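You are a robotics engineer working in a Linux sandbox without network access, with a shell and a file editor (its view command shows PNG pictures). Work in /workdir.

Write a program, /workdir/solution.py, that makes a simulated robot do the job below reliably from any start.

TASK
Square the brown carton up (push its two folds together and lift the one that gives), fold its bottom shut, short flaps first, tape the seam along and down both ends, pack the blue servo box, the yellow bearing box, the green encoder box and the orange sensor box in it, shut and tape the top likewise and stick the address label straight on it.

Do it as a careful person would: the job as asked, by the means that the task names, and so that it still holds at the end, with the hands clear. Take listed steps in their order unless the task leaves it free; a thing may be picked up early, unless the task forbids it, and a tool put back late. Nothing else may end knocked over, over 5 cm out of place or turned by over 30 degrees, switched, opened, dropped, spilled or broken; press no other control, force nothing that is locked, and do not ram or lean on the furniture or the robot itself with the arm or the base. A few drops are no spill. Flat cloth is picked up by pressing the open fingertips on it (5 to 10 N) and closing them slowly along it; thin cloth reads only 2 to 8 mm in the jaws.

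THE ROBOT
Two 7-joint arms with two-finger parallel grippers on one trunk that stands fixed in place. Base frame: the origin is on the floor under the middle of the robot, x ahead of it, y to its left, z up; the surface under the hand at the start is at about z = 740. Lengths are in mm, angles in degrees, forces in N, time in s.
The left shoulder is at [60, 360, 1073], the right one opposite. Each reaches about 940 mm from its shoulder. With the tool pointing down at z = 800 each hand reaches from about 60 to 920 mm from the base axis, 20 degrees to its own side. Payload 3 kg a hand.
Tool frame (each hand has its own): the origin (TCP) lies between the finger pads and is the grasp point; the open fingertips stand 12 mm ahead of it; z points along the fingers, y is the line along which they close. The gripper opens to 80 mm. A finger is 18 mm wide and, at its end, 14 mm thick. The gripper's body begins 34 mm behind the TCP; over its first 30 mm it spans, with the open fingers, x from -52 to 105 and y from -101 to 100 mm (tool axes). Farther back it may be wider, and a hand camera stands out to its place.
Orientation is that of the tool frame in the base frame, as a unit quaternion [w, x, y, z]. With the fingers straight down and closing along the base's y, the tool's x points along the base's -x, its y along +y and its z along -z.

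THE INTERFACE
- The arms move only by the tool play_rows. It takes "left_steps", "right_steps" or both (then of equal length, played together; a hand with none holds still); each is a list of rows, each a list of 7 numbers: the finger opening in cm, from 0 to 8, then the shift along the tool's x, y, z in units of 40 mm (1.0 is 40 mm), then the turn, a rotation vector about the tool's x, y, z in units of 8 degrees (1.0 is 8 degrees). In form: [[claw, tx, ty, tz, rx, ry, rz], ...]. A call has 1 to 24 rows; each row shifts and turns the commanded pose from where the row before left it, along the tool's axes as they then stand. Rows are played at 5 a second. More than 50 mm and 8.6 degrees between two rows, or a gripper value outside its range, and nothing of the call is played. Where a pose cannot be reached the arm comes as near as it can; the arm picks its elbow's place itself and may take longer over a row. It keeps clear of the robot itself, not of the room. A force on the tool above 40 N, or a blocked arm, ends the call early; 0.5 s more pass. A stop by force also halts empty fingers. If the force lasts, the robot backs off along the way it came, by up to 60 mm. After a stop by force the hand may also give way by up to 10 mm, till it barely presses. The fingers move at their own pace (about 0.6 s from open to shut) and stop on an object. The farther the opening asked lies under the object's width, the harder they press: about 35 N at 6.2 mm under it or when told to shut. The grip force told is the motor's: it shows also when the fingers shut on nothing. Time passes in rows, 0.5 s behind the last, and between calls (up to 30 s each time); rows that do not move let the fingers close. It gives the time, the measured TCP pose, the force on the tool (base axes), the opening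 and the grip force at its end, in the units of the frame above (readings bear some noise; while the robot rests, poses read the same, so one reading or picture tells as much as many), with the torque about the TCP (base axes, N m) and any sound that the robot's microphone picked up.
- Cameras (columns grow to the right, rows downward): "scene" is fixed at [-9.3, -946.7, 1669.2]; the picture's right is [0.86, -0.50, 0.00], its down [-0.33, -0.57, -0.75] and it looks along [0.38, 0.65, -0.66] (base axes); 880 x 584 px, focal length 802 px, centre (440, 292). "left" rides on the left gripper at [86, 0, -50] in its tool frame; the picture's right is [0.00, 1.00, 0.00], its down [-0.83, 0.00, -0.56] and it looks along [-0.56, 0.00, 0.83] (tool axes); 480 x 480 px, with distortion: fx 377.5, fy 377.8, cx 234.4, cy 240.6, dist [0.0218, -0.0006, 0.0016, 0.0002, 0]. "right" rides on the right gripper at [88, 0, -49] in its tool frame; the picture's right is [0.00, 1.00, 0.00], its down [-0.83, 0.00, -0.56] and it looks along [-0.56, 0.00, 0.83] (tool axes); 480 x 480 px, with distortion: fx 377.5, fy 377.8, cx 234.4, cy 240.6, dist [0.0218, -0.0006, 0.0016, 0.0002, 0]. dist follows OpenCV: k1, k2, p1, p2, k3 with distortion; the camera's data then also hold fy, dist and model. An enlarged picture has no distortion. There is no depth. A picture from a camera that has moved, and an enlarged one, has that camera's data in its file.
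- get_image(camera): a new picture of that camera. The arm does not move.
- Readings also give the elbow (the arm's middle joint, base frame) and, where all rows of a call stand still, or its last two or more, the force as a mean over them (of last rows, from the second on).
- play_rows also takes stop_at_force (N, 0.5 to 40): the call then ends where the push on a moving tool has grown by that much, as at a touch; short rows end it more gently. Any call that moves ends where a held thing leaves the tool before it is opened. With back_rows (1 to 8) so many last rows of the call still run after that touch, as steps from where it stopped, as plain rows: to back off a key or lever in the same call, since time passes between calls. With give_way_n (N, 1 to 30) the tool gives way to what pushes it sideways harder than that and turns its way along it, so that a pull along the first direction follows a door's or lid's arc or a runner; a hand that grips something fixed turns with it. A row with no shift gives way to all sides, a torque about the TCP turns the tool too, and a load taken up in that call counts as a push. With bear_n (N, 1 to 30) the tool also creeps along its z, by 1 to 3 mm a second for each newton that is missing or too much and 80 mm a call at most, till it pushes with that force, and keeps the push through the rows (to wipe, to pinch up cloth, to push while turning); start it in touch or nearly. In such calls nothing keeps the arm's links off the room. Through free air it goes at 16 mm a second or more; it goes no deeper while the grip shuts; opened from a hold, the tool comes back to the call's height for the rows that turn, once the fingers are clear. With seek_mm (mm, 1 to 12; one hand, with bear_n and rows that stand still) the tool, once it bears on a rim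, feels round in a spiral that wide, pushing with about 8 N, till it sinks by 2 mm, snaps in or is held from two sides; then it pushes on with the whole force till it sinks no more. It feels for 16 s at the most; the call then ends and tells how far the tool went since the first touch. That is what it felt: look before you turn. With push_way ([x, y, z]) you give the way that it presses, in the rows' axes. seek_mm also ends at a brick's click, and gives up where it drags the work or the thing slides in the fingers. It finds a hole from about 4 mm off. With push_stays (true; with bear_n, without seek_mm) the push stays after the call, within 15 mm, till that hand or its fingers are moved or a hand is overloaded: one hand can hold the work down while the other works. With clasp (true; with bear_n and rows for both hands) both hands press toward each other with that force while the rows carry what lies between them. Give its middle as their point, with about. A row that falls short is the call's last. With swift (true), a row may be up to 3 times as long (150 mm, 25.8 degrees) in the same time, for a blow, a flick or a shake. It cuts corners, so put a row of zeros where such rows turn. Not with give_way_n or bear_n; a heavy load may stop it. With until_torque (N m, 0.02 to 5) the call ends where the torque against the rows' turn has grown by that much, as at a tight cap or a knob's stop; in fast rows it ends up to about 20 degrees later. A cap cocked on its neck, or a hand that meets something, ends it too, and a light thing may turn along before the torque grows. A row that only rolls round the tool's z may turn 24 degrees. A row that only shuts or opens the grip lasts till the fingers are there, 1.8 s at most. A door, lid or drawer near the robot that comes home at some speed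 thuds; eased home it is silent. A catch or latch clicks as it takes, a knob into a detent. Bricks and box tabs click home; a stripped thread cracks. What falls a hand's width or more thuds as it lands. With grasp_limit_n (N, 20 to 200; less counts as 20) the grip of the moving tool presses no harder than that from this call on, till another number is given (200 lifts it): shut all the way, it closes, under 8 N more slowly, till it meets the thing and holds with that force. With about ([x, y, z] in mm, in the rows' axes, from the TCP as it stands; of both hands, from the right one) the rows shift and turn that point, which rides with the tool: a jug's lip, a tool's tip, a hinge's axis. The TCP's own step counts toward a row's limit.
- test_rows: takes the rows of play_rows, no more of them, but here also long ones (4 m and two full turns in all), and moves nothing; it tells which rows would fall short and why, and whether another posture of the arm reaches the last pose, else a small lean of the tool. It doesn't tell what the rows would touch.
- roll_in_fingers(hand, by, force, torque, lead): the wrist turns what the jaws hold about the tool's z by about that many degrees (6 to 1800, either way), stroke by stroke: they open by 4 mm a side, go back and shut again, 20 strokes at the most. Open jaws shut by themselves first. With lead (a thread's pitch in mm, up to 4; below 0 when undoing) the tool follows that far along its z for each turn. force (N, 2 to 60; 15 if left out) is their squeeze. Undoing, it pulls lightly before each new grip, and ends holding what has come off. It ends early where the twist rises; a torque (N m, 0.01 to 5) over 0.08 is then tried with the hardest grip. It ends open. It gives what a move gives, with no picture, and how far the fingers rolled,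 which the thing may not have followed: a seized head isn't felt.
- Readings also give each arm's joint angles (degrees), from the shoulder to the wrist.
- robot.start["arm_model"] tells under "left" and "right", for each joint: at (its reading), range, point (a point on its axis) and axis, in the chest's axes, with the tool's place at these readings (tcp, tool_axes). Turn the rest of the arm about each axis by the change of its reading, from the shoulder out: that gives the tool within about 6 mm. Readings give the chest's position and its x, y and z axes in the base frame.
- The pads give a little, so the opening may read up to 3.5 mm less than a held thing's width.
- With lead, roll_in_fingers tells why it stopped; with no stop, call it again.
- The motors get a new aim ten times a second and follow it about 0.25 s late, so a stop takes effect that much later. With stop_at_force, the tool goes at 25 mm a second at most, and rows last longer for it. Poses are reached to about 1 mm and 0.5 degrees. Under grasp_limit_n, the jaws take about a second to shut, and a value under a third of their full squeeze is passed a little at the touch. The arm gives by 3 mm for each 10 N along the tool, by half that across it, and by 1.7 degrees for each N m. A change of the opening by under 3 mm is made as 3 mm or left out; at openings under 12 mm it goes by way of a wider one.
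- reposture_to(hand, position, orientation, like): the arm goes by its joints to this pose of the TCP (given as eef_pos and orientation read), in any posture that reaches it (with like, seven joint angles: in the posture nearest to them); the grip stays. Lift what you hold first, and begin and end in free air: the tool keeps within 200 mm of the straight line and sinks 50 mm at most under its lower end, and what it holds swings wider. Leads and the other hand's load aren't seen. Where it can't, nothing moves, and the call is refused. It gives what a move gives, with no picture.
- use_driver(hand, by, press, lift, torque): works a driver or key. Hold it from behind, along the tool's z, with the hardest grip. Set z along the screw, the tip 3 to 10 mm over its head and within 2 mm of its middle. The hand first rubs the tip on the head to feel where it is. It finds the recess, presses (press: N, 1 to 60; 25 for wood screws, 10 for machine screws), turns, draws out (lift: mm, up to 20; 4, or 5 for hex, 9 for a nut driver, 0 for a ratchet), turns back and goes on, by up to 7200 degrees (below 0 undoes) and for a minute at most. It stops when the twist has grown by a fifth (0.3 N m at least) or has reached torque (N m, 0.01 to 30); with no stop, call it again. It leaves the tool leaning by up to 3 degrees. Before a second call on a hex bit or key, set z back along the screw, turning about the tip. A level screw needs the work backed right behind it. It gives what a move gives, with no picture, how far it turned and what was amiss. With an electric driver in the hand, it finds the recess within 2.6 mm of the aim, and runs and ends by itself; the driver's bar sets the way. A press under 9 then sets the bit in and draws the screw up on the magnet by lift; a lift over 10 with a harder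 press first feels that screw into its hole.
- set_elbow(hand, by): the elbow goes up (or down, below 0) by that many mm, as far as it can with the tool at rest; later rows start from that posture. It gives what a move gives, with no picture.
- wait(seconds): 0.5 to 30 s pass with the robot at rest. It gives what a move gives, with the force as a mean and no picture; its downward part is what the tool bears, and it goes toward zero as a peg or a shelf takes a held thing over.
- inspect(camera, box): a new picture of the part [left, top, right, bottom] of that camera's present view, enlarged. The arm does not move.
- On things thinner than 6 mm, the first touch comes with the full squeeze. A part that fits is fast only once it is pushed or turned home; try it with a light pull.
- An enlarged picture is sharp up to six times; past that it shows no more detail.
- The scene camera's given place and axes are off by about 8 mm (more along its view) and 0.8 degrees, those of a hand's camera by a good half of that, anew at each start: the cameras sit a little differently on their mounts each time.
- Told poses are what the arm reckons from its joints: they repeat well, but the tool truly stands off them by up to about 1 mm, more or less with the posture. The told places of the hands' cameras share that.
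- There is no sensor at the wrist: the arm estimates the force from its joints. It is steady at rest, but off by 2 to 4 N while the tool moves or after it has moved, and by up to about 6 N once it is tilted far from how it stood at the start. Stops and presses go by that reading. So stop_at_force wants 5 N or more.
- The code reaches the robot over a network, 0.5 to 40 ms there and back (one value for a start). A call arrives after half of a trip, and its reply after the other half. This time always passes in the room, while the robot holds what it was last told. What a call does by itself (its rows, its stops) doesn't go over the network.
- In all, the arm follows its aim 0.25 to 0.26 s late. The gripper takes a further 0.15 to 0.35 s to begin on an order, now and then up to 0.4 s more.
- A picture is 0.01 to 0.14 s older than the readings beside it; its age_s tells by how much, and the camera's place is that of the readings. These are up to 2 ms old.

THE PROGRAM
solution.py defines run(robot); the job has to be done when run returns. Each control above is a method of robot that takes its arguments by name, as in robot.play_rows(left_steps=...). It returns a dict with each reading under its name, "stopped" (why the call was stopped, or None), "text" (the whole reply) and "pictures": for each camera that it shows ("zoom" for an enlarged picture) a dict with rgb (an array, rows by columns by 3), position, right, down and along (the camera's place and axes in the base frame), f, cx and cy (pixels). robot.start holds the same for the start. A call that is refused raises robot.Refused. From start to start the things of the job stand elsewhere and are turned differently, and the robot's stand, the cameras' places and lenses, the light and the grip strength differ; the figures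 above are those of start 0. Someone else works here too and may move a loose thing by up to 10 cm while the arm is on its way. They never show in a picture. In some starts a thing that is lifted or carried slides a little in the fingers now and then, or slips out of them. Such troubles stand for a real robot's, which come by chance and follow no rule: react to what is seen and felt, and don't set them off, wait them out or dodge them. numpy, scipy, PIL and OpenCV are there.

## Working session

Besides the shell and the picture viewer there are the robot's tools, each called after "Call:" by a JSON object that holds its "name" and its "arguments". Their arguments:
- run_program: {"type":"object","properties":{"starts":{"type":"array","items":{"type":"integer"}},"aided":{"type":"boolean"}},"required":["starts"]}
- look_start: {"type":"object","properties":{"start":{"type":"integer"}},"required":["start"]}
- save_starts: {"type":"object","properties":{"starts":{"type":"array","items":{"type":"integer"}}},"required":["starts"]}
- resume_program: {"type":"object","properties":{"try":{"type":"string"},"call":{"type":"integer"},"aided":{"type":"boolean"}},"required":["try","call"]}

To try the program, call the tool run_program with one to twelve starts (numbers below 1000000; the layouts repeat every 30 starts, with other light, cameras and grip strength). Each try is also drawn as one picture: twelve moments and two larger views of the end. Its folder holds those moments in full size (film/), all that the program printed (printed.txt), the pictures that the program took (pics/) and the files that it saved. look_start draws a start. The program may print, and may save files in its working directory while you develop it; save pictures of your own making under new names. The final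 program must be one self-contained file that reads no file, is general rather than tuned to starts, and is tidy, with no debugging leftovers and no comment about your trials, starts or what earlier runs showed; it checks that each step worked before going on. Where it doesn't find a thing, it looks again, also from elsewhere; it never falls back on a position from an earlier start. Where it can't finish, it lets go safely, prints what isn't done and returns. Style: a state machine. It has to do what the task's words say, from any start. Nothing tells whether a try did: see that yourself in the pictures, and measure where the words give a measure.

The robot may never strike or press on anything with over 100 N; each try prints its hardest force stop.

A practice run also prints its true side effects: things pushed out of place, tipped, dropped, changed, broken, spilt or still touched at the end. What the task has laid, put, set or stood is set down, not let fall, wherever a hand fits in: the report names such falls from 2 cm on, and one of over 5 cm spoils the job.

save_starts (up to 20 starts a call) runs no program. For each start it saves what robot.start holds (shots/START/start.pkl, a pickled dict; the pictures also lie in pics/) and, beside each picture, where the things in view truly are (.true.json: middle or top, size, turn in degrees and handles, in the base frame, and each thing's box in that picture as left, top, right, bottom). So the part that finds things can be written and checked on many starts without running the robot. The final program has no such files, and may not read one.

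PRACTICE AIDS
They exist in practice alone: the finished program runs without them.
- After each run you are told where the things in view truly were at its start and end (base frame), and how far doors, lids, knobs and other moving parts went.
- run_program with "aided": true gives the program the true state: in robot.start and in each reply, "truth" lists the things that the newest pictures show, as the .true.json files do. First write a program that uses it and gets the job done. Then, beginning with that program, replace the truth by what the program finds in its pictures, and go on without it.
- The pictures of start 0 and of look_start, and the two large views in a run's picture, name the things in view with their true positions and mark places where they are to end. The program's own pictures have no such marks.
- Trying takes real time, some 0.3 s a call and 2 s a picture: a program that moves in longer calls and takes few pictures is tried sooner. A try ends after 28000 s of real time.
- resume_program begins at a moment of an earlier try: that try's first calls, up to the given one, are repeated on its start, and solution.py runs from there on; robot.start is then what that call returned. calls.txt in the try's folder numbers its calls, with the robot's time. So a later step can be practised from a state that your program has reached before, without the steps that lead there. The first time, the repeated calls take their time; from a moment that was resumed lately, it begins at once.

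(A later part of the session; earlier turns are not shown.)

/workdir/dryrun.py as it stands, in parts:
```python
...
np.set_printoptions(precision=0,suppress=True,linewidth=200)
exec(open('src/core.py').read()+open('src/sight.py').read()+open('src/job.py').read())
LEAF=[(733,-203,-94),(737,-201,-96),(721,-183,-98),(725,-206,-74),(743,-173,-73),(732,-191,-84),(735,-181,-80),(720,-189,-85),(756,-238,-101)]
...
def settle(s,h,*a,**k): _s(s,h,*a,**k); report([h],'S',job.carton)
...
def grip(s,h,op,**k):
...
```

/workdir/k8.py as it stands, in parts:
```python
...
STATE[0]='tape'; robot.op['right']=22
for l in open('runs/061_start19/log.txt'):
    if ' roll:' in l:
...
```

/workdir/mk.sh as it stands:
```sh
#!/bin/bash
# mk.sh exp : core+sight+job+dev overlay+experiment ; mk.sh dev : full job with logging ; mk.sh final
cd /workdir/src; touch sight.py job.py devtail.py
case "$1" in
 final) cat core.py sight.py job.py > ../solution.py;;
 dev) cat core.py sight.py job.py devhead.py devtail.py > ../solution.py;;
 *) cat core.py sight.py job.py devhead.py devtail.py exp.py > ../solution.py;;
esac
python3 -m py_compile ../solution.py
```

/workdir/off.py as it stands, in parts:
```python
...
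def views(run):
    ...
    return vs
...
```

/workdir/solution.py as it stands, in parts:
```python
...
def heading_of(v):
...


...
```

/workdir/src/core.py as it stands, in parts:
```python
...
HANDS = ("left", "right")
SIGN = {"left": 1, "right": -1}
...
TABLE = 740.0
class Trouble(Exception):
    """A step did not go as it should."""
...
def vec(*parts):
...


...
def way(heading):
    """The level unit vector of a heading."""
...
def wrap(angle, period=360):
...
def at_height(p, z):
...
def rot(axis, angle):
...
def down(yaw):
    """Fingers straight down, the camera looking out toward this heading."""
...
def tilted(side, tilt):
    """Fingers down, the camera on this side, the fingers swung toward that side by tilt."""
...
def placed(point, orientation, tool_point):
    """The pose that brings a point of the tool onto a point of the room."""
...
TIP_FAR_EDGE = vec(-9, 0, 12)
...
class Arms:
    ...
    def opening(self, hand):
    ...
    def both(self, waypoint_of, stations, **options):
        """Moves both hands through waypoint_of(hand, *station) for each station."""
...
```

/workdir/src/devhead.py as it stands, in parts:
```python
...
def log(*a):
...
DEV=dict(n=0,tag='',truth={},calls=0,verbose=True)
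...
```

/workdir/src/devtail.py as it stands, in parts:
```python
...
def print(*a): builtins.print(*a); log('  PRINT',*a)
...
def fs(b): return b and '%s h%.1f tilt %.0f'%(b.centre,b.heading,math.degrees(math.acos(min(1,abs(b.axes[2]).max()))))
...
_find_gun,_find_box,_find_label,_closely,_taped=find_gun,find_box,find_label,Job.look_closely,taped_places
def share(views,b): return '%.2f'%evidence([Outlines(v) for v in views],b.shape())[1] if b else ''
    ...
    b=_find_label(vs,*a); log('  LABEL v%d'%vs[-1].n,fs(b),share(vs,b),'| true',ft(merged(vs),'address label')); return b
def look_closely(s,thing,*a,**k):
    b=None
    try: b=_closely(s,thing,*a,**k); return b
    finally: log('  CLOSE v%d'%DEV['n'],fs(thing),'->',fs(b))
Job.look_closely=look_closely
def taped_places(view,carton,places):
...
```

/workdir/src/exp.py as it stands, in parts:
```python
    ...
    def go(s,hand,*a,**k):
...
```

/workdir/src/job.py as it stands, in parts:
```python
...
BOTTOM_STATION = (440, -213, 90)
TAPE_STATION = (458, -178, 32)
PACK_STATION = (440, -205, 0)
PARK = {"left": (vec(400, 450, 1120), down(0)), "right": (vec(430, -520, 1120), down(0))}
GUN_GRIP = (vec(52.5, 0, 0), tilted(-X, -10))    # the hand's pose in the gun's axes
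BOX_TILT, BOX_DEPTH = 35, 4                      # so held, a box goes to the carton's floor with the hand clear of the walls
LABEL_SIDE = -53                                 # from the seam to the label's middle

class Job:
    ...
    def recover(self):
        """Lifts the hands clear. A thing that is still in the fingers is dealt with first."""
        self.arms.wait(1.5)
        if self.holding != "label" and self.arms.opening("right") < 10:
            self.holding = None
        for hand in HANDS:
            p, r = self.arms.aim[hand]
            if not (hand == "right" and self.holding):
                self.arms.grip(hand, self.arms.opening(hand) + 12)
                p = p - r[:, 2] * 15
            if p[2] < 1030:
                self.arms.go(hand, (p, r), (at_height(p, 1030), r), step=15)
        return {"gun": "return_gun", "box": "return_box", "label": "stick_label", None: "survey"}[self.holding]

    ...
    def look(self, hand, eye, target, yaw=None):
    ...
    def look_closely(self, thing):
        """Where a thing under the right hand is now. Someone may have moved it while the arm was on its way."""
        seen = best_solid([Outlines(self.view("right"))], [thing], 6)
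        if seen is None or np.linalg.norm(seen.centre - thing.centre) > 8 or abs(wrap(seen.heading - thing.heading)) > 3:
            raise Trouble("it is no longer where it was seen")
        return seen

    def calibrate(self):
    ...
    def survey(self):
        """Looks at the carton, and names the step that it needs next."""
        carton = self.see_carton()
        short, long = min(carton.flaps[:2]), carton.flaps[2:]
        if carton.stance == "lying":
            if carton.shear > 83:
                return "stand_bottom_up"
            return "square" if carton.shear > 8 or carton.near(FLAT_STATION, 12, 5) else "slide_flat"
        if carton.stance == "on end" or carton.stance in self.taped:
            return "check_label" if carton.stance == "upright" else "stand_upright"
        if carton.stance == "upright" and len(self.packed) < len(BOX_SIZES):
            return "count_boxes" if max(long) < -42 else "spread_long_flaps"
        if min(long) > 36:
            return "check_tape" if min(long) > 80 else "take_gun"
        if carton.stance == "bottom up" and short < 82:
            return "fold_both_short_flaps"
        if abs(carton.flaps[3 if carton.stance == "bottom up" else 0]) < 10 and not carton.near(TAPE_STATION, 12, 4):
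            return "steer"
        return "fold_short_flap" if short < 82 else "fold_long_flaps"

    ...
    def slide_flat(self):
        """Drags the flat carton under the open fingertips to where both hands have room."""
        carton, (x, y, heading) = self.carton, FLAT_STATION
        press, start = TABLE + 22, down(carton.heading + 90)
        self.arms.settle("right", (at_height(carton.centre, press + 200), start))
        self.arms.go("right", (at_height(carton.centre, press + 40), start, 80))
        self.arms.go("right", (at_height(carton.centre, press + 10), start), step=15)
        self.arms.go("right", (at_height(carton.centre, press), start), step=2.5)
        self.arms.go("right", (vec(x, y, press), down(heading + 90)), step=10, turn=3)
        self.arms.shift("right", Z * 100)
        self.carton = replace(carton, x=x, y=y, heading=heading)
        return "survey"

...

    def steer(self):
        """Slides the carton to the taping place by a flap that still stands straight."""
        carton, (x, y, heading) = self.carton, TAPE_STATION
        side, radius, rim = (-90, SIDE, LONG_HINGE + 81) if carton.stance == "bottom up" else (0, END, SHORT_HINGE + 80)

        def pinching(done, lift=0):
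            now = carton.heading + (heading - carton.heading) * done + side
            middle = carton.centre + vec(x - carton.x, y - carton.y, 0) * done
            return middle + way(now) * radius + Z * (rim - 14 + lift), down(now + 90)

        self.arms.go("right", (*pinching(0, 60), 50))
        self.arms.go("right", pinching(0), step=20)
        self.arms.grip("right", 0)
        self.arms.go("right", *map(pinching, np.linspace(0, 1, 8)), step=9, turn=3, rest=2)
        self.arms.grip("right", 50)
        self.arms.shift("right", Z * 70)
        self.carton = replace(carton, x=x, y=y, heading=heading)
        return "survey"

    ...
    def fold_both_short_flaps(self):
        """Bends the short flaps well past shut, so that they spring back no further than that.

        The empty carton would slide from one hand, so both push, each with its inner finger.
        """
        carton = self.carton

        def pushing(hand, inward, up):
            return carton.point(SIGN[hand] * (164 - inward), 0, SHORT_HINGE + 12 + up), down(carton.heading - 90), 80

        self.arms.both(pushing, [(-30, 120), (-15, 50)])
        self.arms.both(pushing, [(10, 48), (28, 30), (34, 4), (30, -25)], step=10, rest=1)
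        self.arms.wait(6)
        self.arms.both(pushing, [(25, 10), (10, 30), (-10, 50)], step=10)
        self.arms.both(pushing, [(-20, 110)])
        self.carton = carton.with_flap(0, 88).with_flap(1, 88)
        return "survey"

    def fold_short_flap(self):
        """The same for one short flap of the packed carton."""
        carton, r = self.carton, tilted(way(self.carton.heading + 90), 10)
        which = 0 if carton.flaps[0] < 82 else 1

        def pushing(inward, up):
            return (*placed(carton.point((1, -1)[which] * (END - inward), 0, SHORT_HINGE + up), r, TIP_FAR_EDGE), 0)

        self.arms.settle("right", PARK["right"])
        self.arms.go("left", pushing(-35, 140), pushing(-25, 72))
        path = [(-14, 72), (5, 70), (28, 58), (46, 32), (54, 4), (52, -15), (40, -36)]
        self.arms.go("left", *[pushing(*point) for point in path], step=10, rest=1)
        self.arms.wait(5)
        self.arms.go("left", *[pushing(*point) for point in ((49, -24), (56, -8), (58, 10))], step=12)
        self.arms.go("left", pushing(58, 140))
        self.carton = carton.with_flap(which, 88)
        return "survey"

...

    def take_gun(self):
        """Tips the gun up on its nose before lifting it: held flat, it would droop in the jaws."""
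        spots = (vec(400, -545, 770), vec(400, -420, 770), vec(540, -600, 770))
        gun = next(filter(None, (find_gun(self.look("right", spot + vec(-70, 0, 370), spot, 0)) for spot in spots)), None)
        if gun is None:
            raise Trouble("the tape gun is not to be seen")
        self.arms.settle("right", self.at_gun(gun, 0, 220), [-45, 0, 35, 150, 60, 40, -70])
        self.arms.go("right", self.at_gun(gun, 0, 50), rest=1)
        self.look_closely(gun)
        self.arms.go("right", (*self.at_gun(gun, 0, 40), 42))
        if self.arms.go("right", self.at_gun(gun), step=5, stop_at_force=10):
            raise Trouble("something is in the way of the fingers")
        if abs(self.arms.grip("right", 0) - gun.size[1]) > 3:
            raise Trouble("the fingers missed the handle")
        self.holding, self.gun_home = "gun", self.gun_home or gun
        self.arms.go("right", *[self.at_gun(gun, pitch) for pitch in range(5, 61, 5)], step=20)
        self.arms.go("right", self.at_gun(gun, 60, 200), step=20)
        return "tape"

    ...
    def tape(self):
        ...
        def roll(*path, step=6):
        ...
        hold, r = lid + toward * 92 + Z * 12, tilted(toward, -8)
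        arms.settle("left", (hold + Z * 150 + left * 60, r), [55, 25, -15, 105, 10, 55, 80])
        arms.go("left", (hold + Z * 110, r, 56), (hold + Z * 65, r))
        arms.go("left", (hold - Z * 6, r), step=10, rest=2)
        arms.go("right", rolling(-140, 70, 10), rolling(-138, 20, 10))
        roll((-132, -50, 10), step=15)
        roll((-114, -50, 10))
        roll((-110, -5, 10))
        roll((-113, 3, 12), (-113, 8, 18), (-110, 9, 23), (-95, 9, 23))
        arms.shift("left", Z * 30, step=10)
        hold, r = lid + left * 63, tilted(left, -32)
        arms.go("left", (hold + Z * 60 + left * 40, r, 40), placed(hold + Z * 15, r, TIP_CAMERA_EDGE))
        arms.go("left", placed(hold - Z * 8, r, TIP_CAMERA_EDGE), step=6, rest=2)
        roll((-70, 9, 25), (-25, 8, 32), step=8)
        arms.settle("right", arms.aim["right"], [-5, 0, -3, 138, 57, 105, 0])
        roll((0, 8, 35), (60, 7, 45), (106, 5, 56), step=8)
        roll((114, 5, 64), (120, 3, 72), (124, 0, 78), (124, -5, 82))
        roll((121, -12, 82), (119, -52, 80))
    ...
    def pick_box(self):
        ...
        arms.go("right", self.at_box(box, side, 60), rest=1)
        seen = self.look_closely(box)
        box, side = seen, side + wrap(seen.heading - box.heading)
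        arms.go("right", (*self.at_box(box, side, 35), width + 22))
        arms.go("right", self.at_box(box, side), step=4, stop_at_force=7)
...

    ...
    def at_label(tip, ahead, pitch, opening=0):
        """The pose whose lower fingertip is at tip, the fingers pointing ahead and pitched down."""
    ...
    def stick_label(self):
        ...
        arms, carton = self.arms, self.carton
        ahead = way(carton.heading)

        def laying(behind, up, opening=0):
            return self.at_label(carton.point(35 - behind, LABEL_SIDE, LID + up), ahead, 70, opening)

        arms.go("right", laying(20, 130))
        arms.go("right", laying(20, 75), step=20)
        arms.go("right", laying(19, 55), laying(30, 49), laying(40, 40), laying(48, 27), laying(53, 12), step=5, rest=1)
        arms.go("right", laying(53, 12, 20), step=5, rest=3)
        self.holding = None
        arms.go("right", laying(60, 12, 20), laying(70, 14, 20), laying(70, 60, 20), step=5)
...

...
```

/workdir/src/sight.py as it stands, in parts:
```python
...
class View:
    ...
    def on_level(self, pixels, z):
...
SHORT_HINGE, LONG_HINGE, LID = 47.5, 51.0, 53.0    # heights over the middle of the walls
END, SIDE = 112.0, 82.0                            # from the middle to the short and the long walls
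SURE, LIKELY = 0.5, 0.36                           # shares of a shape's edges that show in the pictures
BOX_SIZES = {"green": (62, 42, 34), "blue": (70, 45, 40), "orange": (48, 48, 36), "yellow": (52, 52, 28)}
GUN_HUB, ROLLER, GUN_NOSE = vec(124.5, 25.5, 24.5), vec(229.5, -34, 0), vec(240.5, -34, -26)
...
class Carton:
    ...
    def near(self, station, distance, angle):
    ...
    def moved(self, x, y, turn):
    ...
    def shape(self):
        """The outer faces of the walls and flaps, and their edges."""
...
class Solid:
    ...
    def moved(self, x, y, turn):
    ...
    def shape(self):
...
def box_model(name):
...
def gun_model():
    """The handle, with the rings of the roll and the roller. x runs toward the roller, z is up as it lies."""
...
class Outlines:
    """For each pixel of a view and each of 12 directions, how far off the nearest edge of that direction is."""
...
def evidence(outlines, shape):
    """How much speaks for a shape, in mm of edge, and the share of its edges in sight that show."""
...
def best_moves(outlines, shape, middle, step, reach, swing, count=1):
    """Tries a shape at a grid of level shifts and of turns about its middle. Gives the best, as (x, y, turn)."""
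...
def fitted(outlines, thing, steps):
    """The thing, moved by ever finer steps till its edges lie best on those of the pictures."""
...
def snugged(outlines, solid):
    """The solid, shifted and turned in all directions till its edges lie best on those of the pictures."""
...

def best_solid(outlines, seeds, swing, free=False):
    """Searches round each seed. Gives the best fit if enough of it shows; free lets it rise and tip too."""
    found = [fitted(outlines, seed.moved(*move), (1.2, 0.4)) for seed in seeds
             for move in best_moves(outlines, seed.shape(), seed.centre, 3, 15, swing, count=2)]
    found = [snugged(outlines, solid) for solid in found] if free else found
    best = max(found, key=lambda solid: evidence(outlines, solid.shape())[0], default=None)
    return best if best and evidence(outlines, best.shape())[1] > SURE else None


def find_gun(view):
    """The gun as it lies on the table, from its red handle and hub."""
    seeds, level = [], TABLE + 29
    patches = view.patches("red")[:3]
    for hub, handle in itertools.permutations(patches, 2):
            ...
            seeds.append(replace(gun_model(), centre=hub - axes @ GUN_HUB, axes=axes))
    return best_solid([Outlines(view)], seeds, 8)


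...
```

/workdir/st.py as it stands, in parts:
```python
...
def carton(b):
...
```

```bash
cd /workdir; cat > t10.py <<'E'
from off import *
import re
res=[]
for d in sorted(glob.glob('runs/060_*')):
    L=open(d+'/log.txt').read().split('\n'); vs={int(v['file'][-7:-4]):v for v in views(os.path.basename(d))} if any('CLOSE' in l for l in L) else None
    seen=0
    for l in L:
        m=re.match(r'  CLOSE v(\d+) \[(.*?)\] h(\S+) tilt',l)
        if not m: continue
        v=vs[int(m[1])]; c=vec(*map(float,m[2].split())); h=float(m[3])
        if v['tag']=='take_gun':
            seen+=1
            if seen>1 and 'None' not in l or seen>3: continue
            th=replace(gun_model(),centre=c,axes=rot(Z,h)); name='gun'
        else:
            name=min(BOX_SIZES,key=lambda n:np.linalg.norm(vec(*[t for k,t in v['T'].items() if k.startswith(n)][0]['centre'])-c) if any(k.startswith(n) for k in v['T']) else 999)
            th=replace(box_model(name),centre=c,axes=rot(Z,h))
        o=[Outlines(v['view'])]
        def test(th):
            f=[fitted(o,th.moved(*mv),(1.2,0.4)) for mv in best_moves(o,th.shape(),th.centre,3,12,4,count=2)]
            b=max(f,key=lambda s:evidence(o,s.shape())[0]); s=snugged(o,b)
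            return evidence(o,b.shape())[1],evidence(o,s.shape())[1],b.centre-th.centre,s.centre-th.centre
        a=test(th); wrong=[test(th.moved(*(way(k)*30)[:2],0)) for k in range(0,360,90)]
        print(d[5:],m[1],name,'%.2f %.2f'%a[:2],a[2],a[3],'| wrong %.2f %.2f'%(max(w[0] for w in wrong),max(w[1] for w in wrong)))
E
python3 t10.py
```

```text
060_start0 24 gun 0.60 0.62 [-1.2 -0.4  0. ] [-0.3 -0.2 -0.8] | wrong 0.32 0.44
060_start0 40 green 0.80 0.90 [0.8 0.  0. ] [ 0.7 -0.  -1.3] | wrong 0.50 0.45
060_start0 49 blue 0.76 0.84 [1.4 0.4 0. ] [ 1.   0.5 -1.8] | wrong 0.44 0.50
060_start0 58 orange 0.75 0.87 [ 0.8 -0.4  0. ] [ 0.5 -0.1 -1.6] | wrong 0.38 0.86
060_start0 67 yellow 0.69 0.82 [ 1.4 -0.4  0. ] [ 0.9 -0.5 -1.3] | wrong 0.38 0.42
060_start1 26 gun 0.62 0.62 [-0.8  0.8  0. ] [ 0.   0.7 -0.6] | wrong 0.29 0.43
060_start11 24 gun 0.54 0.55 [ 7.8 -0.8  0. ] [ 7.3 -0.6  0.4] | wrong 0.27 0.35
060_start11 40 green 0.85 0.92 [-1.8 -0.4  0. ] [-1.8 -0.5 -0.3] | wrong 0.51 0.55
060_start11 49 blue 0.89 0.93 [-2.6 -1.2  0. ] [-2.5 -1.2 -0.1] | wrong 0.48 0.65
060_start11 58 orange 0.83 0.92 [-3.   0.4  0. ] [-3.2  0.3 -1.4] | wrong 0.43 0.46
060_start11 67 yellow 0.89 0.93 [-3.4 -0.8  0. ] [-3.5 -0.9  0. ] | wrong 0.45 0.61
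060_start11 84 gun 0.54 0.56 [ 8.6 -0.8  0. ] [ 8.5 -0.9  0.1] | wrong 0.31 0.53
060_start11 88 gun 0.55 0.54 [ 8.6 -0.4  0. ] [ 8.  -0.1  0.2] | wrong 0.30 0.53
060_start12 26 gun 0.59 0.65 [ 4.4 -1.4  0. ] [ 3.2 -1.2  0.2] | wrong 0.34 0.44
060_start13 24 gun 0.66 0.66 [3.  1.2 0. ] [ 2.9  1.1 -0.3] | wrong 0.46 0.46
060_start13 40 green 0.89 0.94 [ 0.  -2.2  0. ] [ 0.  -2.2 -0.6] | wrong 0.50 0.54
060_start13 49 blue 0.81 0.90 [ 0.  -2.6  0. ] [-0.3 -2.6 -1.8] | wrong 0.42 0.50
060_start13 58 orange 0.86 0.92 [-0.8 -1.8  0. ] [-1. -2. -1.] | wrong 0.45 0.56
060_start13 67 yellow 0.87 0.89 [-0.8 -2.6  0. ] [-1.  -2.6 -0.7] | wrong 0.44 0.46
060_start15 24 gun 0.59 0.60 [2.2 0.8 0. ] [ 3.4  0.6 -0.4] | wrong 0.34 0.57
060_start15 40 green 0.35 0.41 [ -9.8 -15.2   0. ] [-10.5 -15.7  -3.7] | wrong 0.63 0.66
060_start15 46 blue 0.87 0.94 [-1.8 -0.8  0. ] [-2.2 -0.8 -0.9] | wrong 0.52 0.57
060_start15 55 green 0.84 0.94 [-1.6  1.2  0. ] [-1.7  1.6 -1.5] | wrong 0.42 0.48
060_start17 24 gun 0.41 0.53 [4.4 3.  0. ] [2.3 2.1 0.8] | wrong 0.28 0.47
060_start17 28 gun 0.44 0.55 [5.4 3.8 0. ] [2.2 2.6 0.9] | wrong 0.26 0.39
060_start17 32 gun 0.43 0.57 [2.8 2.6 0. ] [0.3 1.6 0.9] | wrong 0.25 0.47
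060_start18 28 gun 0.60 0.66 [-0.4  1.2  0. ] [-1.   1.1 -0.1] | wrong 0.39 0.47
060_start19 24 gun 0.60 0.60 [4.  1.2 0. ] [ 3.7  1.1 -0.2] | wrong 0.33 0.42
060_start2 24 gun 0.62 0.64 [ 0.6 -1.   0. ] [ 0.9 -1.1  0. ] | wrong 0.37 0.45
060_start3 24 gun 0.58 0.60 [1. 0. 0.] [ 1. -0.  0.] | wrong 0.34 0.38
060_start3 44 green 0.87 0.89 [-1.6  0.4  0. ] [-1.5  0.4  0. ] | wrong 0.49 0.90
060_start3 53 blue 0.88 0.89 [-1.2  0.8  0. ] [-1.3  0.8 -0. ] | wrong 0.46 0.47
060_start3 62 orange 0.82 0.86 [-1.2  0.8  0. ] [-1.1  0.6  0.6] | wrong 0.45 0.87
060_start3 71 yellow 0.80 0.87 [-1.2  1.2  0. ] [-1.1  1.1  0.5] | wrong 0.37 0.54
060_start3 80 orange 0.21 0.19 [-3.   5.6  0. ] [-4.   5.8 -1.2] | wrong 0.17 0.23
060_start3 89 orange 0.36 0.45 [1.4 6.4 0. ] [ 2.   6.7 -2.7] | wrong 0.24 0.37
```

```bash
cd /workdir; cat > t11.py <<'E'
import re,glob,sys,numpy as np
np.set_printoptions(precision=1,suppress=True,linewidth=200)
for d in sorted(glob.glob('runs/'+sys.argv[1]+'*')):
    E=[];bad=[]
    L=open(d+'/log.txt').read().split('\n')
    for i,l in enumerate(L):
        m=re.match(r'  CARTON v(\d+) seen ([a-z ]+?) (\S+) (-\S+) h(\S+) s.*? (0\.\d+) \| true ([a-z ]+?) (\S+) (-\S+) h(\S+)',l)
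        if not m or m[2] in('lying','on end'): continue
        e=np.array([float(m[3])-float(m[8]),float(m[4])-float(m[9]),(float(m[5])-float(m[10])+90)%180-90]); E.append(e)
        if np.hypot(*e[:2])>2.6 or abs(e[2])>1.4: bad.append('v%s %s %s %s'%(m[1],m[2][:3],e,m[6]))
    if E: print(d[5:],len(E),np.mean(E,0),np.std(E,0),bad)
E
python3 t11.py 060 | cut -c1-300
```

```text
060_start0 19 [-0.8  0.1 -0.2] [0.9 0.7 0.3] []
060_start1 9 [ 0.4  0.3 -0.1] [0.5 0.5 0.4] []
060_start11 23 [-1.2 -1.   0.4] [0.5 0.4 0.4] []
060_start12 9 [ 0.5  0.9 -0.1] [0.5 0.3 0.5] []
060_start13 19 [1.  1.  0.2] [0.6 0.5 0.3] []
060_start14 7 [ 0.8 -1.2 -0.5] [0.5 0.5 0.3] []
060_start15 10 [-1.4  0.7 -0.1] [0.8 0.5 0.5] ['v34 upr [-3.4  0.  -0.1] 0.66']
060_start17 8 [-0.3  1.8 -0.1] [1.  0.3 0.3] ['v26 bot [-2.   1.8  0.4] 0.63']
060_start18 9 [0.  0.5 0.5] [0.4 0.6 0.5] []
060_start19 9 [1.3 0.8 0.4] [0.3 0.5 0.3] []
060_start2 9 [-1.2  0.8  0.2] [0.8 1.6 0.5] ['v18 bot [-1.4  4.9 -0.5] 0.59']
060_start3 21 [-0.8 -0.5 -0.1] [0.7 0.6 0.4] []
```

```bash
cd /workdir; python3 - <<'E'
import re
p='src/job.py'; s=open(p).read()
def rep(a,b):
    global s
    assert s.count(a)==1,(s.count(a),a); s=s.replace(a,b)
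rep("TAPE_STATION = (458, -178, 32)","TAPE_STATION = (440, -200, 40)")
rep('PARK = {"left": (vec(400, 450, 1120), down(0))','PARK = {"left": (vec(400, 560, 1120), down(0))')
rep('''        for hand in HANDS:
            p, r = self.arms.aim[hand]
            if not (hand == "right" and self.holding):
                self.arms.grip(hand, self.arms.opening(hand) + 12)
                p = p - r[:, 2] * 15
            if p[2] < 1030:
                self.arms.go(hand, (p, r), (at_height(p, 1030), r), step=15)
''','''        for hand in sorted(HANDS, key=lambda hand: -self.arms.aim[hand][0][2]):
            (p, r), empty = self.arms.aim[hand], not (hand == "right" and self.holding)
            if empty:
                self.arms.grip(hand, self.arms.opening(hand) + 12)
                p = p - r[:, 2] * 15
            if p[2] < 1060:
                self.arms.go(hand, (p, r), (at_height(p, 1060), r), step=15)
            if empty:
                self.arms.settle(hand, PARK[hand])
''')
rep('''        seen = best_solid([Outlines(self.view("right"))], [thing], 6)
        if seen is None or np.linalg.norm(seen.centre - thing.centre) > 8 or abs(wrap(seen.heading - thing.heading)) > 3:
            raise Trouble("it is no longer where it was seen")
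        return seen
''','''        seen = best_solid([Outlines(self.view("right"))], [thing], 9, reach=45, least=LIKELY)
        if seen is None or np.linalg.norm(seen.centre - thing.centre) > 13 or abs(wrap(seen.heading - thing.heading)) > 6:
            raise Trouble("it is no longer where it was seen")
''')
rep('''        """Where a thing under the right hand is now. Someone may have moved it while the arm was on its way."""''',
'''        """Makes sure that a thing is still under the right hand. Someone may have moved it while the arm was on its way."""''')
rep('''        seen = self.look_closely(box)
        box, side = seen, side + wrap(seen.heading - box.heading)
''','''        self.look_closely(box)
''')
rep('''        if carton.stance == "on end" or carton.stance in self.taped:
            return "check_label" if carton.stance == "upright" else "stand_upright"
''','''        if carton.stance == "upright" and "upright" in self.taped:
            return "check_label"
        if carton.stance == "on end" or carton.stance in self.taped:
            return "swing" if carton.stance == "bottom up" and not carton.near(PACK_STATION, 40, 15) else "stand_upright"
''')
rep('carton.stance == "bottom up" and short < 82','carton.stance == "bottom up" and short < SHUT')
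rep('"fold_short_flap" if short < 82','"fold_short_flap" if short < SHUT')
rep('which = 0 if carton.flaps[0] < 82 else 1','which = 0 if carton.flaps[0] < SHUT else 1')
rep('LABEL_SIDE = -53 ','SHUT = 85                                        # a short flap that rests higher would jam the long ones\nLABEL_SIDE = -53 ')
rep('''    def steer(self):''','''    def swing(self):
        """Slides the shut carton round between the fingertips of both hands, to where it can be turned over."""
        carton, (x, y, heading) = self.carton, PACK_STATION

        def moved(done):
            return carton.moved(*done * vec(x - carton.x, y - carton.y, heading - carton.heading))

        def caging(hand, done, gap=0, lift=0):
            point = moved(done).point(0, SIGN[hand] * (SIDE + 2 + gap), LID - 22 + lift)
            return (*placed(point, tilted(way(moved(done).heading + 90) * SIGN[hand], -22), TIP_FAR_EDGE), 70)

        self.arms.both(caging, [(0, 15, 100), (0, 12, 20)])
        self.arms.both(caging, [(0, 8), (0,)], step=6)
        self.arms.both(caging, [(done,) for done in np.linspace(0, 1, 9)], step=9, turn=3, rest=1)
        self.arms.both(caging, [(1, 12), (1, 20, 100)], step=15)
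        self.carton = moved(1)
        return "survey"

    def steer(self):''')
rep("[(10, 48), (28, 30), (34, 4), (30, -25)]","[(10, 48), (28, 30), (34, 4), (32, -14), (27, -30)]")
rep("self.arms.both(pushing, [(25, 10), (10, 30), (-10, 50)], step=10)","self.arms.both(pushing, [(28, -10), (25, 10), (10, 30), (-10, 50)], step=10)")
rep("(52, -15), (40, -36)]","(52, -15), (38, -38)]")
rep('''        gun = next(filter(None, (find_gun(self.look("right", spot + vec(-70, 0, 370), spot, 0)) for spot in spots)), None)
        if gun is None:
            raise Trouble("the tape gun is not to be seen")
''','''        gun = next(filter(None, map(self.see_gun, spots)), None)
        if gun is None:
            raise Trouble("the tape gun is not to be seen")
''')
rep('''    def take_gun(self):''','''    def see_gun(self, spot):
        """Looks at a spot with the hand turned both ways, which cancels what is left of the camera's error."""
        first = self.look("right", spot + vec(-60, 0, 350), spot, 0)
        if not find_gun([first]):
            return None
        return find_gun([first, self.look("right", spot + vec(70, 0, 350), spot, 180)])

    def take_gun(self):''')
rep("roll((-113, 3, 12), (-113, 8, 18), (-110, 9, 23), (-95, 9, 23))","roll((-113, 3, 12), (-113, 8, 18), (-110, 8.5, 23), (-95, 8, 23))")
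rep("roll((-70, 9, 25), (-25, 8, 32), step=8)","roll((-70, 7.5, 25), (-25, 7, 32), step=8)")
rep("roll((0, 8, 35), (60, 7, 45), (106, 5, 56), step=8)","roll((0, 6.5, 35), (60, 6, 45), (106, 4, 56), step=8)")
rep('''        ahead = way(carton.heading)

        def laying(behind, up, opening=0):
            return self.at_label(carton.point(35 - behind, LABEL_SIDE, LID + up), ahead, 70, opening)

        arms.go("right", laying(20, 130))
        arms.go("right", laying(20, 75), step=20)
''','''
        def laying(behind, up, opening=0):
            return self.at_label(carton.point(behind - 35, LABEL_SIDE, LID + up), -way(carton.heading), 70, opening)

        arms.go("right", laying(20, 160))
        arms.settle("right", laying(20, 160))
        arms.go("right", laying(20, 75), step=20)
''')
rep("down(carton.heading + 90)\n        for opening in (0, 26, 50):","down(carton.heading - 90)\n        for opening in (0, 26, 50):")
open(p,'w').write(s)
p='src/sight.py'; s=open(p).read()
rep('''def best_solid(outlines, seeds, swing, free=False):''','''def best_solid(outlines, seeds, swing, reach=15, least=SURE, free=False):''')
rep("seed.centre, 3, 15, swing, count=2)","seed.centre, 3, reach, swing, count=2)")
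rep("return best if best and evidence(outlines, best.shape())[1] > SURE else None","return best if best and evidence(outlines, best.shape())[1] > least else None")
rep('''def find_gun(view):
    """The gun as it lies on the table, from its red handle and hub."""
    seeds, level = [], TABLE + 29
''','''def find_gun(views):
    """The gun as it lies on the table, from its red handle and hub."""
    seeds, level, view = [], TABLE + 29, views[0]
''')
rep("return best_solid([Outlines(view)], seeds, 8)","return best_solid([Outlines(view) for view in views], seeds, 8)")
open(p,'w').write(s)
p='src/devtail.py'; s=open(p).read()
rep('''def find_gun(view):
    g=_find_gun(view); t=view.T.get('red tape gun')
    log('  GUN v%d'%view.n,fs(g),share([view],g),''','''def find_gun(vs):
    view=vs[-1]; g=_find_gun(vs); t=view.T.get('red tape gun')
    log('  GUN v%d'%view.n,fs(g),share(vs,g),''')
rep('''def look_closely(s,thing,*a,**k):
    b=None
    try: b=_closely(s,thing,*a,**k); return b
    finally: log('  CLOSE v%d'%DEV['n'],fs(thing),'->',fs(b))
''','''_best_solid=best_solid
def best_solid(*a,**k):
    DEV['best']=_best_solid(*a,**k); return DEV['best']
def look_closely(s,thing,*a,**k):
    try: return _closely(s,thing,*a,**k)
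    finally: log('  CLOSE v%d'%DEV['n'],fs(thing),'->',fs(DEV['best']))
''')
open(p,'w').write(s)
E
python3 dryrun.py 2>&1 | cut -c1-150
```

```text
== calibrate t=0
  calibrate:791 r [ 484.  114. 1076.] q [23, 16, 23, 100, 15, 65, 110] lim=9
== slide_flat t=39
== square t=57
  square:878 l [440.   4. 766.] q [45, 29, -2, 131, 2, 20, -48] board=11 feed=-4
  square:880 l [440.  -8. 754.] q [46, 32, -1, 129, 2, 19, -47] board=0 feed=0
  square:880 r [ 440. -411.  755.] q [-55, 28, 38, 148, -77, 25, -36] gun=6
  square:881 l [440. -22. 754.] q [47, 33, -1, 127, 2, 20, -46] board=0 feed=14
  square:881 r [ 440. -401.  755.] q [-54, 28, 38, 148, -77, 25, -35] gun=6
  square:884 l [440. -17. 754.] q [46, 33, -1, 128, 1, 20, -46] board=0
  square:884 r [ 440. -395.  804.] q [-60, 17, 47, 154, -59, 24, -48] gun=12
  square:884 l [ 440. -106.  757.] q [37, 39, 13, 120, 8, 11, -52] arms=52 board=-8
  square:884 r [ 440. -353.  913.] q [-67, -15, 86, 151, -39, 54, -43] arms=52 DRIFT
  square:889 l [ 450.  130. 1050.] q [15, -18, 12, 143, 21, 51, -77] board=-13
  square:895 r [ 440. -266.  865.] q [-84, -26, 116, 144, -22, 52, -43]  DRIFT
  square:897 r [ 440. -375.  916.] q [-66, -18, 82, 153, -39, 50, -46]  DRIFT
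  square:898 r [ 440. -390.  976.] q [-48, -26, 62, 153, -31, 53, -59]  DRIFT
== stand_bottom_up t=96
  clasp_and_turn:929 r [ 420. -395.  862.] q [-24, 33, -11, 132, 59, 103, -5] gun=12
  clasp_and_turn:930 r [ 420. -381.  862.] q [-23, 32, -10, 134, 60, 102, -5] gun=12
  clasp_and_turn:933 l [479. -92. 920.] q [7, 31, 26, 126, 113, 67, 92] feed=14
  clasp_and_turn:937 l [479. -92. 891.] q [8, 35, 25, 124, 113, 67, 90] board=10 feed=2
  clasp_and_turn:937 r [ 479. -334.  891.] q [-14, 30, -11, 131, 69, 102, 91] gun=2
  clasp_and_turn:938 l [479. -80. 891.] q [6, 35, 25, 126, 112, 68, 90] board=5 feed=-8
  clasp_and_turn:938 r [ 479. -346.  891.] q [-15, 30, -11, 130, 68, 103, 91] gun=-4
== fold_both_short_flaps t=132
  fold_both_short_flaps:1008 l [440. -76. 900.] q [40, 19, 9, 121, -4, 41, 52] arms=58
  fold_both_short_flaps:1008 r [ 440. -350.  900.] q [-26, -11, 29, 159, 11, 31, -6] arms=58
== steer t=156
== fold_long_flaps t=173
  fold_long_flaps:1052 l [ 409. -163.  932.] q [43, 18, 12, 125, -19, 16, 21] arms=49
  fold_long_flaps:1052 r [ 471. -237.  932.] q [5, -2, 6, 142, 24, 53, -136] arms=49
  fold_long_flaps:1054 l [ 347.  -89. 1064.] q [41, -11, 17, 139, 0, 30, 8] arms=47
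  fold_long_flaps:1054 r [ 533. -311. 1064.] q [0, -4, 0, 123, 17, 76, -137] arms=47
== take_gun t=192
  aim_camera:769 Sr [ 397. -545. 1051.] q [-11, -36, -21, 158, -8, 44, -204] lim=4
  aim_camera:770 r [ 397. -545. 1051.] q [-11, -36, -21, 158, -8, 44, -204] lim=5
  take_gun:1100 r [ 406. -556.  769.] q [-51, 21, 19, 158, 6, -6, -44] gun=3
  take_gun:1105 r [ 522. -545.  919.] q [-12, 32, -4, 98, -14, 98, -17] gun=3
== tape t=215
  tape:1136 Sl [ 331. -213. 1086.] q [74, 16, -8, 95, -6, 71, 108] arms=49
  tape:1137 l [ 370. -259. 1001.] q [72, 30, -8, 86, -4, 66, 106] arms=23
  tape:1138 l [ 370. -259.  930.] q [72, 35, -8, 89, -4, 58, 107] arms=28
  tape:1139 r [ 548. -110. 1124.] q [-28, 25, 40, 102, 53, 101, 46] arms=48
  roll:1130 r [ 543. -113. 1054.] q [-26, 29, 38, 106, 50, 97, 40] arms=31
  roll:1130 r [ 529. -125. 1054.] q [-28, 27, 37, 109, 50, 98, 38] arms=31
  roll:1130 r [ 526. -128. 1099.] q [-29, 22, 37, 108, 53, 102, 41] arms=32
  roll:1130 r [ 484. -163. 1108.] q [-33, 11, 36, 118, 56, 106, 23] arms=37
  tape:1144 l [ 370. -259.  960.] q [72, 33, -8, 88, -4, 61, 107] arms=24
  tape:1146 l [ 400. -153.  954.] q [58, 14, -5, 133, -25, 2, 28] arms=38
  roll:1130 r [ 409. -226. 1099.] q [-38, -1, 30, 132, 53, 114, 5] arms=25
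  tape:1149 Sr [ 409. -226. 1099.] q [-5, -1, -3, 132, 53, 114, 5] arms=25 carton=-56
  roll:1130 r [ 261. -350. 1055.] q [-15, -12, -17, 152, 30, 118, -35] arms=24
  roll:1130 r [ 214. -389.  977.] q [-18, 2, -23, 154, 21, 112, -75] butt=39
  roll:1130 r [ 220. -385.  936.] q [-17, 10, -21, 153, 23, 106, -77] butt=45
  roll:1130 r [ 212. -391.  953.] q [-17, 6, -23, 154, 21, 108, -70] butt=45
  roll:1130 r [ 320. -301. 1184.] q [-12, -18, -7, 137, 43, 130, 29] butt=45
== return_gun t=277
  return_gun:1113 r [ 406. -556.  770.] q [-51, 21, 21, 158, 17, -5, -53] gun=3
  return_gun:1116 r [ 444. -552. 1040.] q [-14, -8, -8, 130, -10, 76, -23] gun=3
== check_tape t=296
== swing t=307
== stand_upright t=322
  clasp_and_turn:929 l [462. -99. 883.] q [16, 34, 17, 122, 104, 69, 87] feed=11
== stand_upright t=357
  clasp_and_turn:928 Sl [ 459.  -63. 1067.] q [13, 6, 17, 132, 102, 72, 110] lim=8
  clasp_and_turn:929 l [459. -99. 877.] q [16, 35, 17, 122, 105, 70, 90] board=12 feed=11
  clasp_and_turn:933 r [ 417. -297.  834.] q [-19, 26, -2, 145, 72, 84, -12] gun=12
  clasp_and_turn:937 l [ 417. -113.  821.] q [25, 36, 15, 128, 127, 63, -13] board=7
  clasp_and_turn:937 r [ 417. -297.  821.] q [-19, 29, -2, 144, 72, 84, -13] gun=0
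  clasp_and_turn:938 l [ 417. -102.  821.] q [24, 35, 15, 130, 127, 64, -13] board=7
  clasp_and_turn:938 r [ 417. -308.  821.] q [-20, 29, -3, 143, 71, 84, -13] gun=0
== spread_long_flaps t=391
  spread_long_flaps:1068 l [ 440. -145.  917.] q [49, 21, 3, 118, 16, 30, -51] arms=54
  spread_long_flaps:1068 r [ 440. -265.  917.] q [1, -11, 10, 158, 31, 34, -104] arms=54
== count_boxes t=408
== pick_box t=408
   grip ['green'] side -2 width 62
  pick_box:1222 r [350. 181. 779.] q [77, 38, -13, 114, -60, 29, -56] board=10
  pick_box:1229 r [350. 181. 839.] q [76, 30, -10, 117, -56, 33, -62] board=10
== stow_box t=432
== count_boxes t=457
== pick_box t=469
   grip ['blue'] side -2 width 70
== stow_box t=490
== count_boxes t=520
== pick_box t=531
   grip ['orange'] side -2 width 48
  pick_box:1222 r [346.  87. 781.] q [67, 29, -6, 129, -80, 29, -42] board=12
  pick_box:1229 r [346.  87. 841.] q [65, 20, -4, 133, -72, 31, -52] board=12
== stow_box t=552
== count_boxes t=575
== pick_box t=587
   grip ['yellow'] side -2 width 52
  pick_box:1222 r [431.  84. 773.] q [63, 35, -12, 121, -79, 22, -49] board=4
  pick_box:1229 r [431.  84. 833.] q [61, 26, -10, 125, -72, 25, -58] board=4
== stow_box t=607
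== count_boxes t=636
== steer t=656
  steer:991 r [ 526. -128.  976.] q [1, 3, 25, 131, -2, 47, -102] arms=32
== fold_short_flap t=670
== fold_short_flap t=695
== fold_long_flaps t=720
  fold_long_flaps:1052 l [ 409. -163.  854.] q [39, 29, 13, 122, -40, 10, 38] arms=44
  fold_long_flaps:1052 r [ 471. -237.  854.] q [4, 9, 7, 143, 27, 42, -141] arms=44
  fold_long_flaps:1054 l [347. -89. 985.] q [26, -3, 32, 143, -5, 17, 12] arms=47
  fold_long_flaps:1054 r [ 533. -311.  985.] q [-1, 2, 2, 128, 18, 66, -140] arms=47
== take_gun t=741
  aim_camera:769 Sr [ 397. -545. 1051.] q [-11, -36, -21, 158, -8, 44, -204] lim=4
  aim_camera:770 r [ 397. -545. 1051.] q [-11, -36, -21, 158, -8, 44, -204] lim=5
  take_gun:1100 r [ 406. -556.  769.] q [-51, 21, 19, 158, 6, -6, -44] gun=3
  take_gun:1105 r [ 522. -545.  919.] q [-12, 32, -4, 98, -14, 98, -17] gun=3
== tape t=764
  tape:1136 Sl [ 331. -213. 1008.] q [75, 20, -10, 102, -5, 61, 109] arms=56
  tape:1137 l [ 370. -259.  922.] q [73, 36, -9, 90, -3, 57, 107] arms=42
  roll:1130 r [ 543. -113.  976.] q [-24, 37, 35, 106, 46, 92, 35] arms=59 leaf=11
  roll:1130 r [ 529. -125.  976.] q [-25, 35, 35, 109, 46, 92, 33] arms=58 leaf=14
  roll:1130 r [ 526. -128. 1021.] q [-26, 29, 35, 110, 49, 96, 35] arms=59
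  roll:1130 r [ 484. -163. 1030.] q [-31, 20, 35, 120, 51, 99, 17] arms=37
  tape:1144 l [ 370. -259.  882.] q [73, 39, -9, 91, -3, 53, 107] arms=37
  tape:1146 l [ 400. -153.  875.] q [65, 26, -16, 128, -51, -7, 55] arms=44
  roll:1130 r [ 409. -226. 1021.] q [-37, 9, 31, 134, 49, 104, -1] arms=25
  tape:1149 Sr [ 409. -226. 1021.] q [-4, 7, -2, 134, 51, 107, -3] arms=24 carton=-58
  roll:1130 r [ 261. -350.  977.] q [-16, 1, -14, 152, 29, 108, -44] arms=24
  roll:1130 r [ 214. -389.  899.] q [-23, 18, -16, 151, 23, 101, -82] butt=45
  roll:1130 r [ 220. -385.  858.] q [-22, 26, -14, 149, 25, 96, -83] butt=45
  roll:1130 r [ 212. -391.  874.] q [-22, 22, -16, 150, 23, 98, -77] butt=46
  roll:1130 r [ 320. -301. 1106.] q [-10, -12, -9, 142, 39, 121, 20] butt=45
== return_gun t=825
  return_gun:1113 r [ 406. -556.  770.] q [-51, 21, 22, 158, 18, -5, -54] gun=3
  return_gun:1116 r [ 444. -552. 1040.] q [-13, -8, -9, 130, -11, 76, -23] gun=3
== check_tape t=845
== check_label t=855
== take_label t=862
  take_label:1292 r [524. 110. 828.] q [43, 36, 7, 111, -96, 38, 41] board=-6
  take_label:1295 r [494. 110. 915.] q [42, 23, 11, 118, -86, 39, 33] board=-6
== stick_label t=882
== check_label t=913
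The carton is packed, taped and labelled.
== recover t=920
== withdraw t=926
t=928
```

```bash
cd /workdir; python3 - <<'E'
p='src/job.py'; s=open(p).read()
def rep(a,b):
    global s
    assert s.count(a)==1,(s.count(a),a); s=s.replace(a,b)
rep('''        first = self.look("right", spot + vec(-60, 0, 350), spot, 0)
        if not find_gun([first]):
            return None
        return find_gun([first, self.look("right", spot + vec(70, 0, 350), spot, 180)])
''','''        return find_gun([self.look("right", spot - way(yaw) * 60 + Z * 370, spot, yaw) for yaw in (100, -80)])
''')
rep("spots = (vec(400, -545, 770), vec(400, -420, 770), vec(540, -600, 770))","spots = (vec(435, -535, 770), vec(435, -430, 770), vec(520, -640, 770))")
open(p,'w').write(s)
p='src/sight.py'; s=open(p).read()
rep('''    seeds, level, view = [], TABLE + 29, views[0]
    patches = view.patches("red")[:3]
    for hub, handle in itertools.permutations(patches, 2):
        hub, handle = view.on_level([hub], level + GUN_HUB[2])[0], view.on_level([handle], level + 14)[0]
        if abs(np.linalg.norm(hub - handle) - np.linalg.norm(GUN_HUB)) < 35:
            axes = rot(Z, heading_of(hub - handle) - heading_of(GUN_HUB))
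            seeds.append(replace(gun_model(), centre=hub - axes @ GUN_HUB, axes=axes))
''','''    seeds, level = [], TABLE + 29
    for view in views:
        for hub, handle in itertools.permutations(view.patches("red")[:3], 2):
            hub, handle = view.on_level([hub], level + GUN_HUB[2])[0], view.on_level([handle], level + 14)[0]
            if abs(np.linalg.norm(hub - handle) - np.linalg.norm(GUN_HUB)) < 35:
                axes = rot(Z, heading_of(hub - handle) - heading_of(GUN_HUB))
                seeds.append(replace(gun_model(), centre=hub - axes @ GUN_HUB, axes=axes))
''')
open(p,'w').write(s)
E
python3 dryrun.py take_gun,stick_label,swing 2>&1 | grep -v '^==' | cut -c1-150 | sed -n '1,18p;36,60p'; ./mk.sh dev; echo "MAX_RECOVER=7" >> solution.py
```

```text
  aim_camera:769 Sr [ 433. -525. 1068.] q [-23, -28, 4, 150, -15, 51, -111] 
  aim_camera:770 r [ 433. -525. 1068.] q [-23, -28, 3, 150, -16, 51, -111] 
  aim_camera:769 Sr [ 437. -545. 1068.] q [-29, -16, -2, 135, 12, 72, 44] 
  aim_camera:770 r [ 437. -545. 1068.] q [-29, -16, -2, 135, 12, 72, 44] 
  take_gun:1093 Sr [ 406. -556.  989.] q [-64, -27, 34, 157, 32, 42, -59] 
  take_gun:1094 r [ 406. -556.  819.] q [-63, 10, 33, 161, 9, 3, -46] 
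  take_gun:1096 r [ 406. -556.  809.] q [-60, 12, 29, 160, 7, 1, -45] 
  take_gun:1097 r [ 406. -556.  769.] q [-51, 21, 19, 158, 6, -6, -44] gun=3
  take_gun:1102 r [ 522. -545.  919.] q [-12, 32, -4, 98, -14, 98, -17] gun=3
  take_gun:1103 r [ 522. -545. 1119.] q [-11, 21, -4, 85, -16, 121, -23] 
  swing:969 l [ 370. -117.  930.] q [45, 10, 10, 137, -18, 11, 22] 
  swing:969 r [ 510. -283.  930.] q [1, 4, 3, 135, 21, 56, -140] 
  swing:970 l [ 378. -126.  910.] q [47, 14, 8, 135, -21, 10, 24] 
  swing:970 r [ 502. -274.  910.] q [2, 5, 4, 137, 22, 53, -141] 
  swing:971 l [ 440. -108.  910.] q [5, 24, 44, 128, -3, 19, -43] 
  swing:971 r [ 440. -302.  910.] q [1, -10, 3, 157, 39, 37, -119] 
  swing:972 l [ 440.  -88. 1010.] q [-11, 9, 59, 128, 14, 32, -54] 
  swing:972 r [ 440. -322. 1010.] q [-3, -23, 1, 153, 28, 55, -110] 
  stick_label:1306 r [ 491. -226.  869.] q [18, 13, 1, 133, -9, 53, 76] 
  stick_label:1307 r [ 484. -232.  872.] q [18, 11, 1, 135, -9, 53, 76] 
  stick_label:1309 r [ 497. -222.  920.] q [19, 8, 1, 131, -8, 61, 75] 
  stick_label:1312 r [ 474. -241.  870.] q [16, 3, 0, 151, 0, 26, 66] 
  stick_label:1313 r [ 474. -241.  850.] q [16, 6, 0, 151, 0, 23, 66] 
  stick_label:1314 r [ 474. -241.  870.] q [16, 3, 0, 151, 0, 26, 66] 
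  stick_label:1312 r [ 474. -241.  870.] q [16, 3, 1, 151, 0, 26, 66] 
  stick_label:1313 r [ 474. -241.  850.] q [16, 6, 1, 151, 0, 23, 66] 
  stick_label:1314 r [ 474. -241.  870.] q [16, 3, 1, 151, 0, 26, 66] 
  stick_label:1312 r [ 474. -241.  870.] q [16, 3, 1, 151, 0, 26, 66] 
  stick_label:1313 r [ 474. -241.  850.] q [16, 6, 1, 151, 0, 23, 66] 
  stick_label:1314 r [ 474. -241.  870.] q [16, 3, 1, 151, 0, 26, 66] 
  stick_label:1315 r [ 474. -241.  990.] q [15, -13, 1, 147, 0, 47, 66] 
The carton is packed, taped and labelled.
t=923
```

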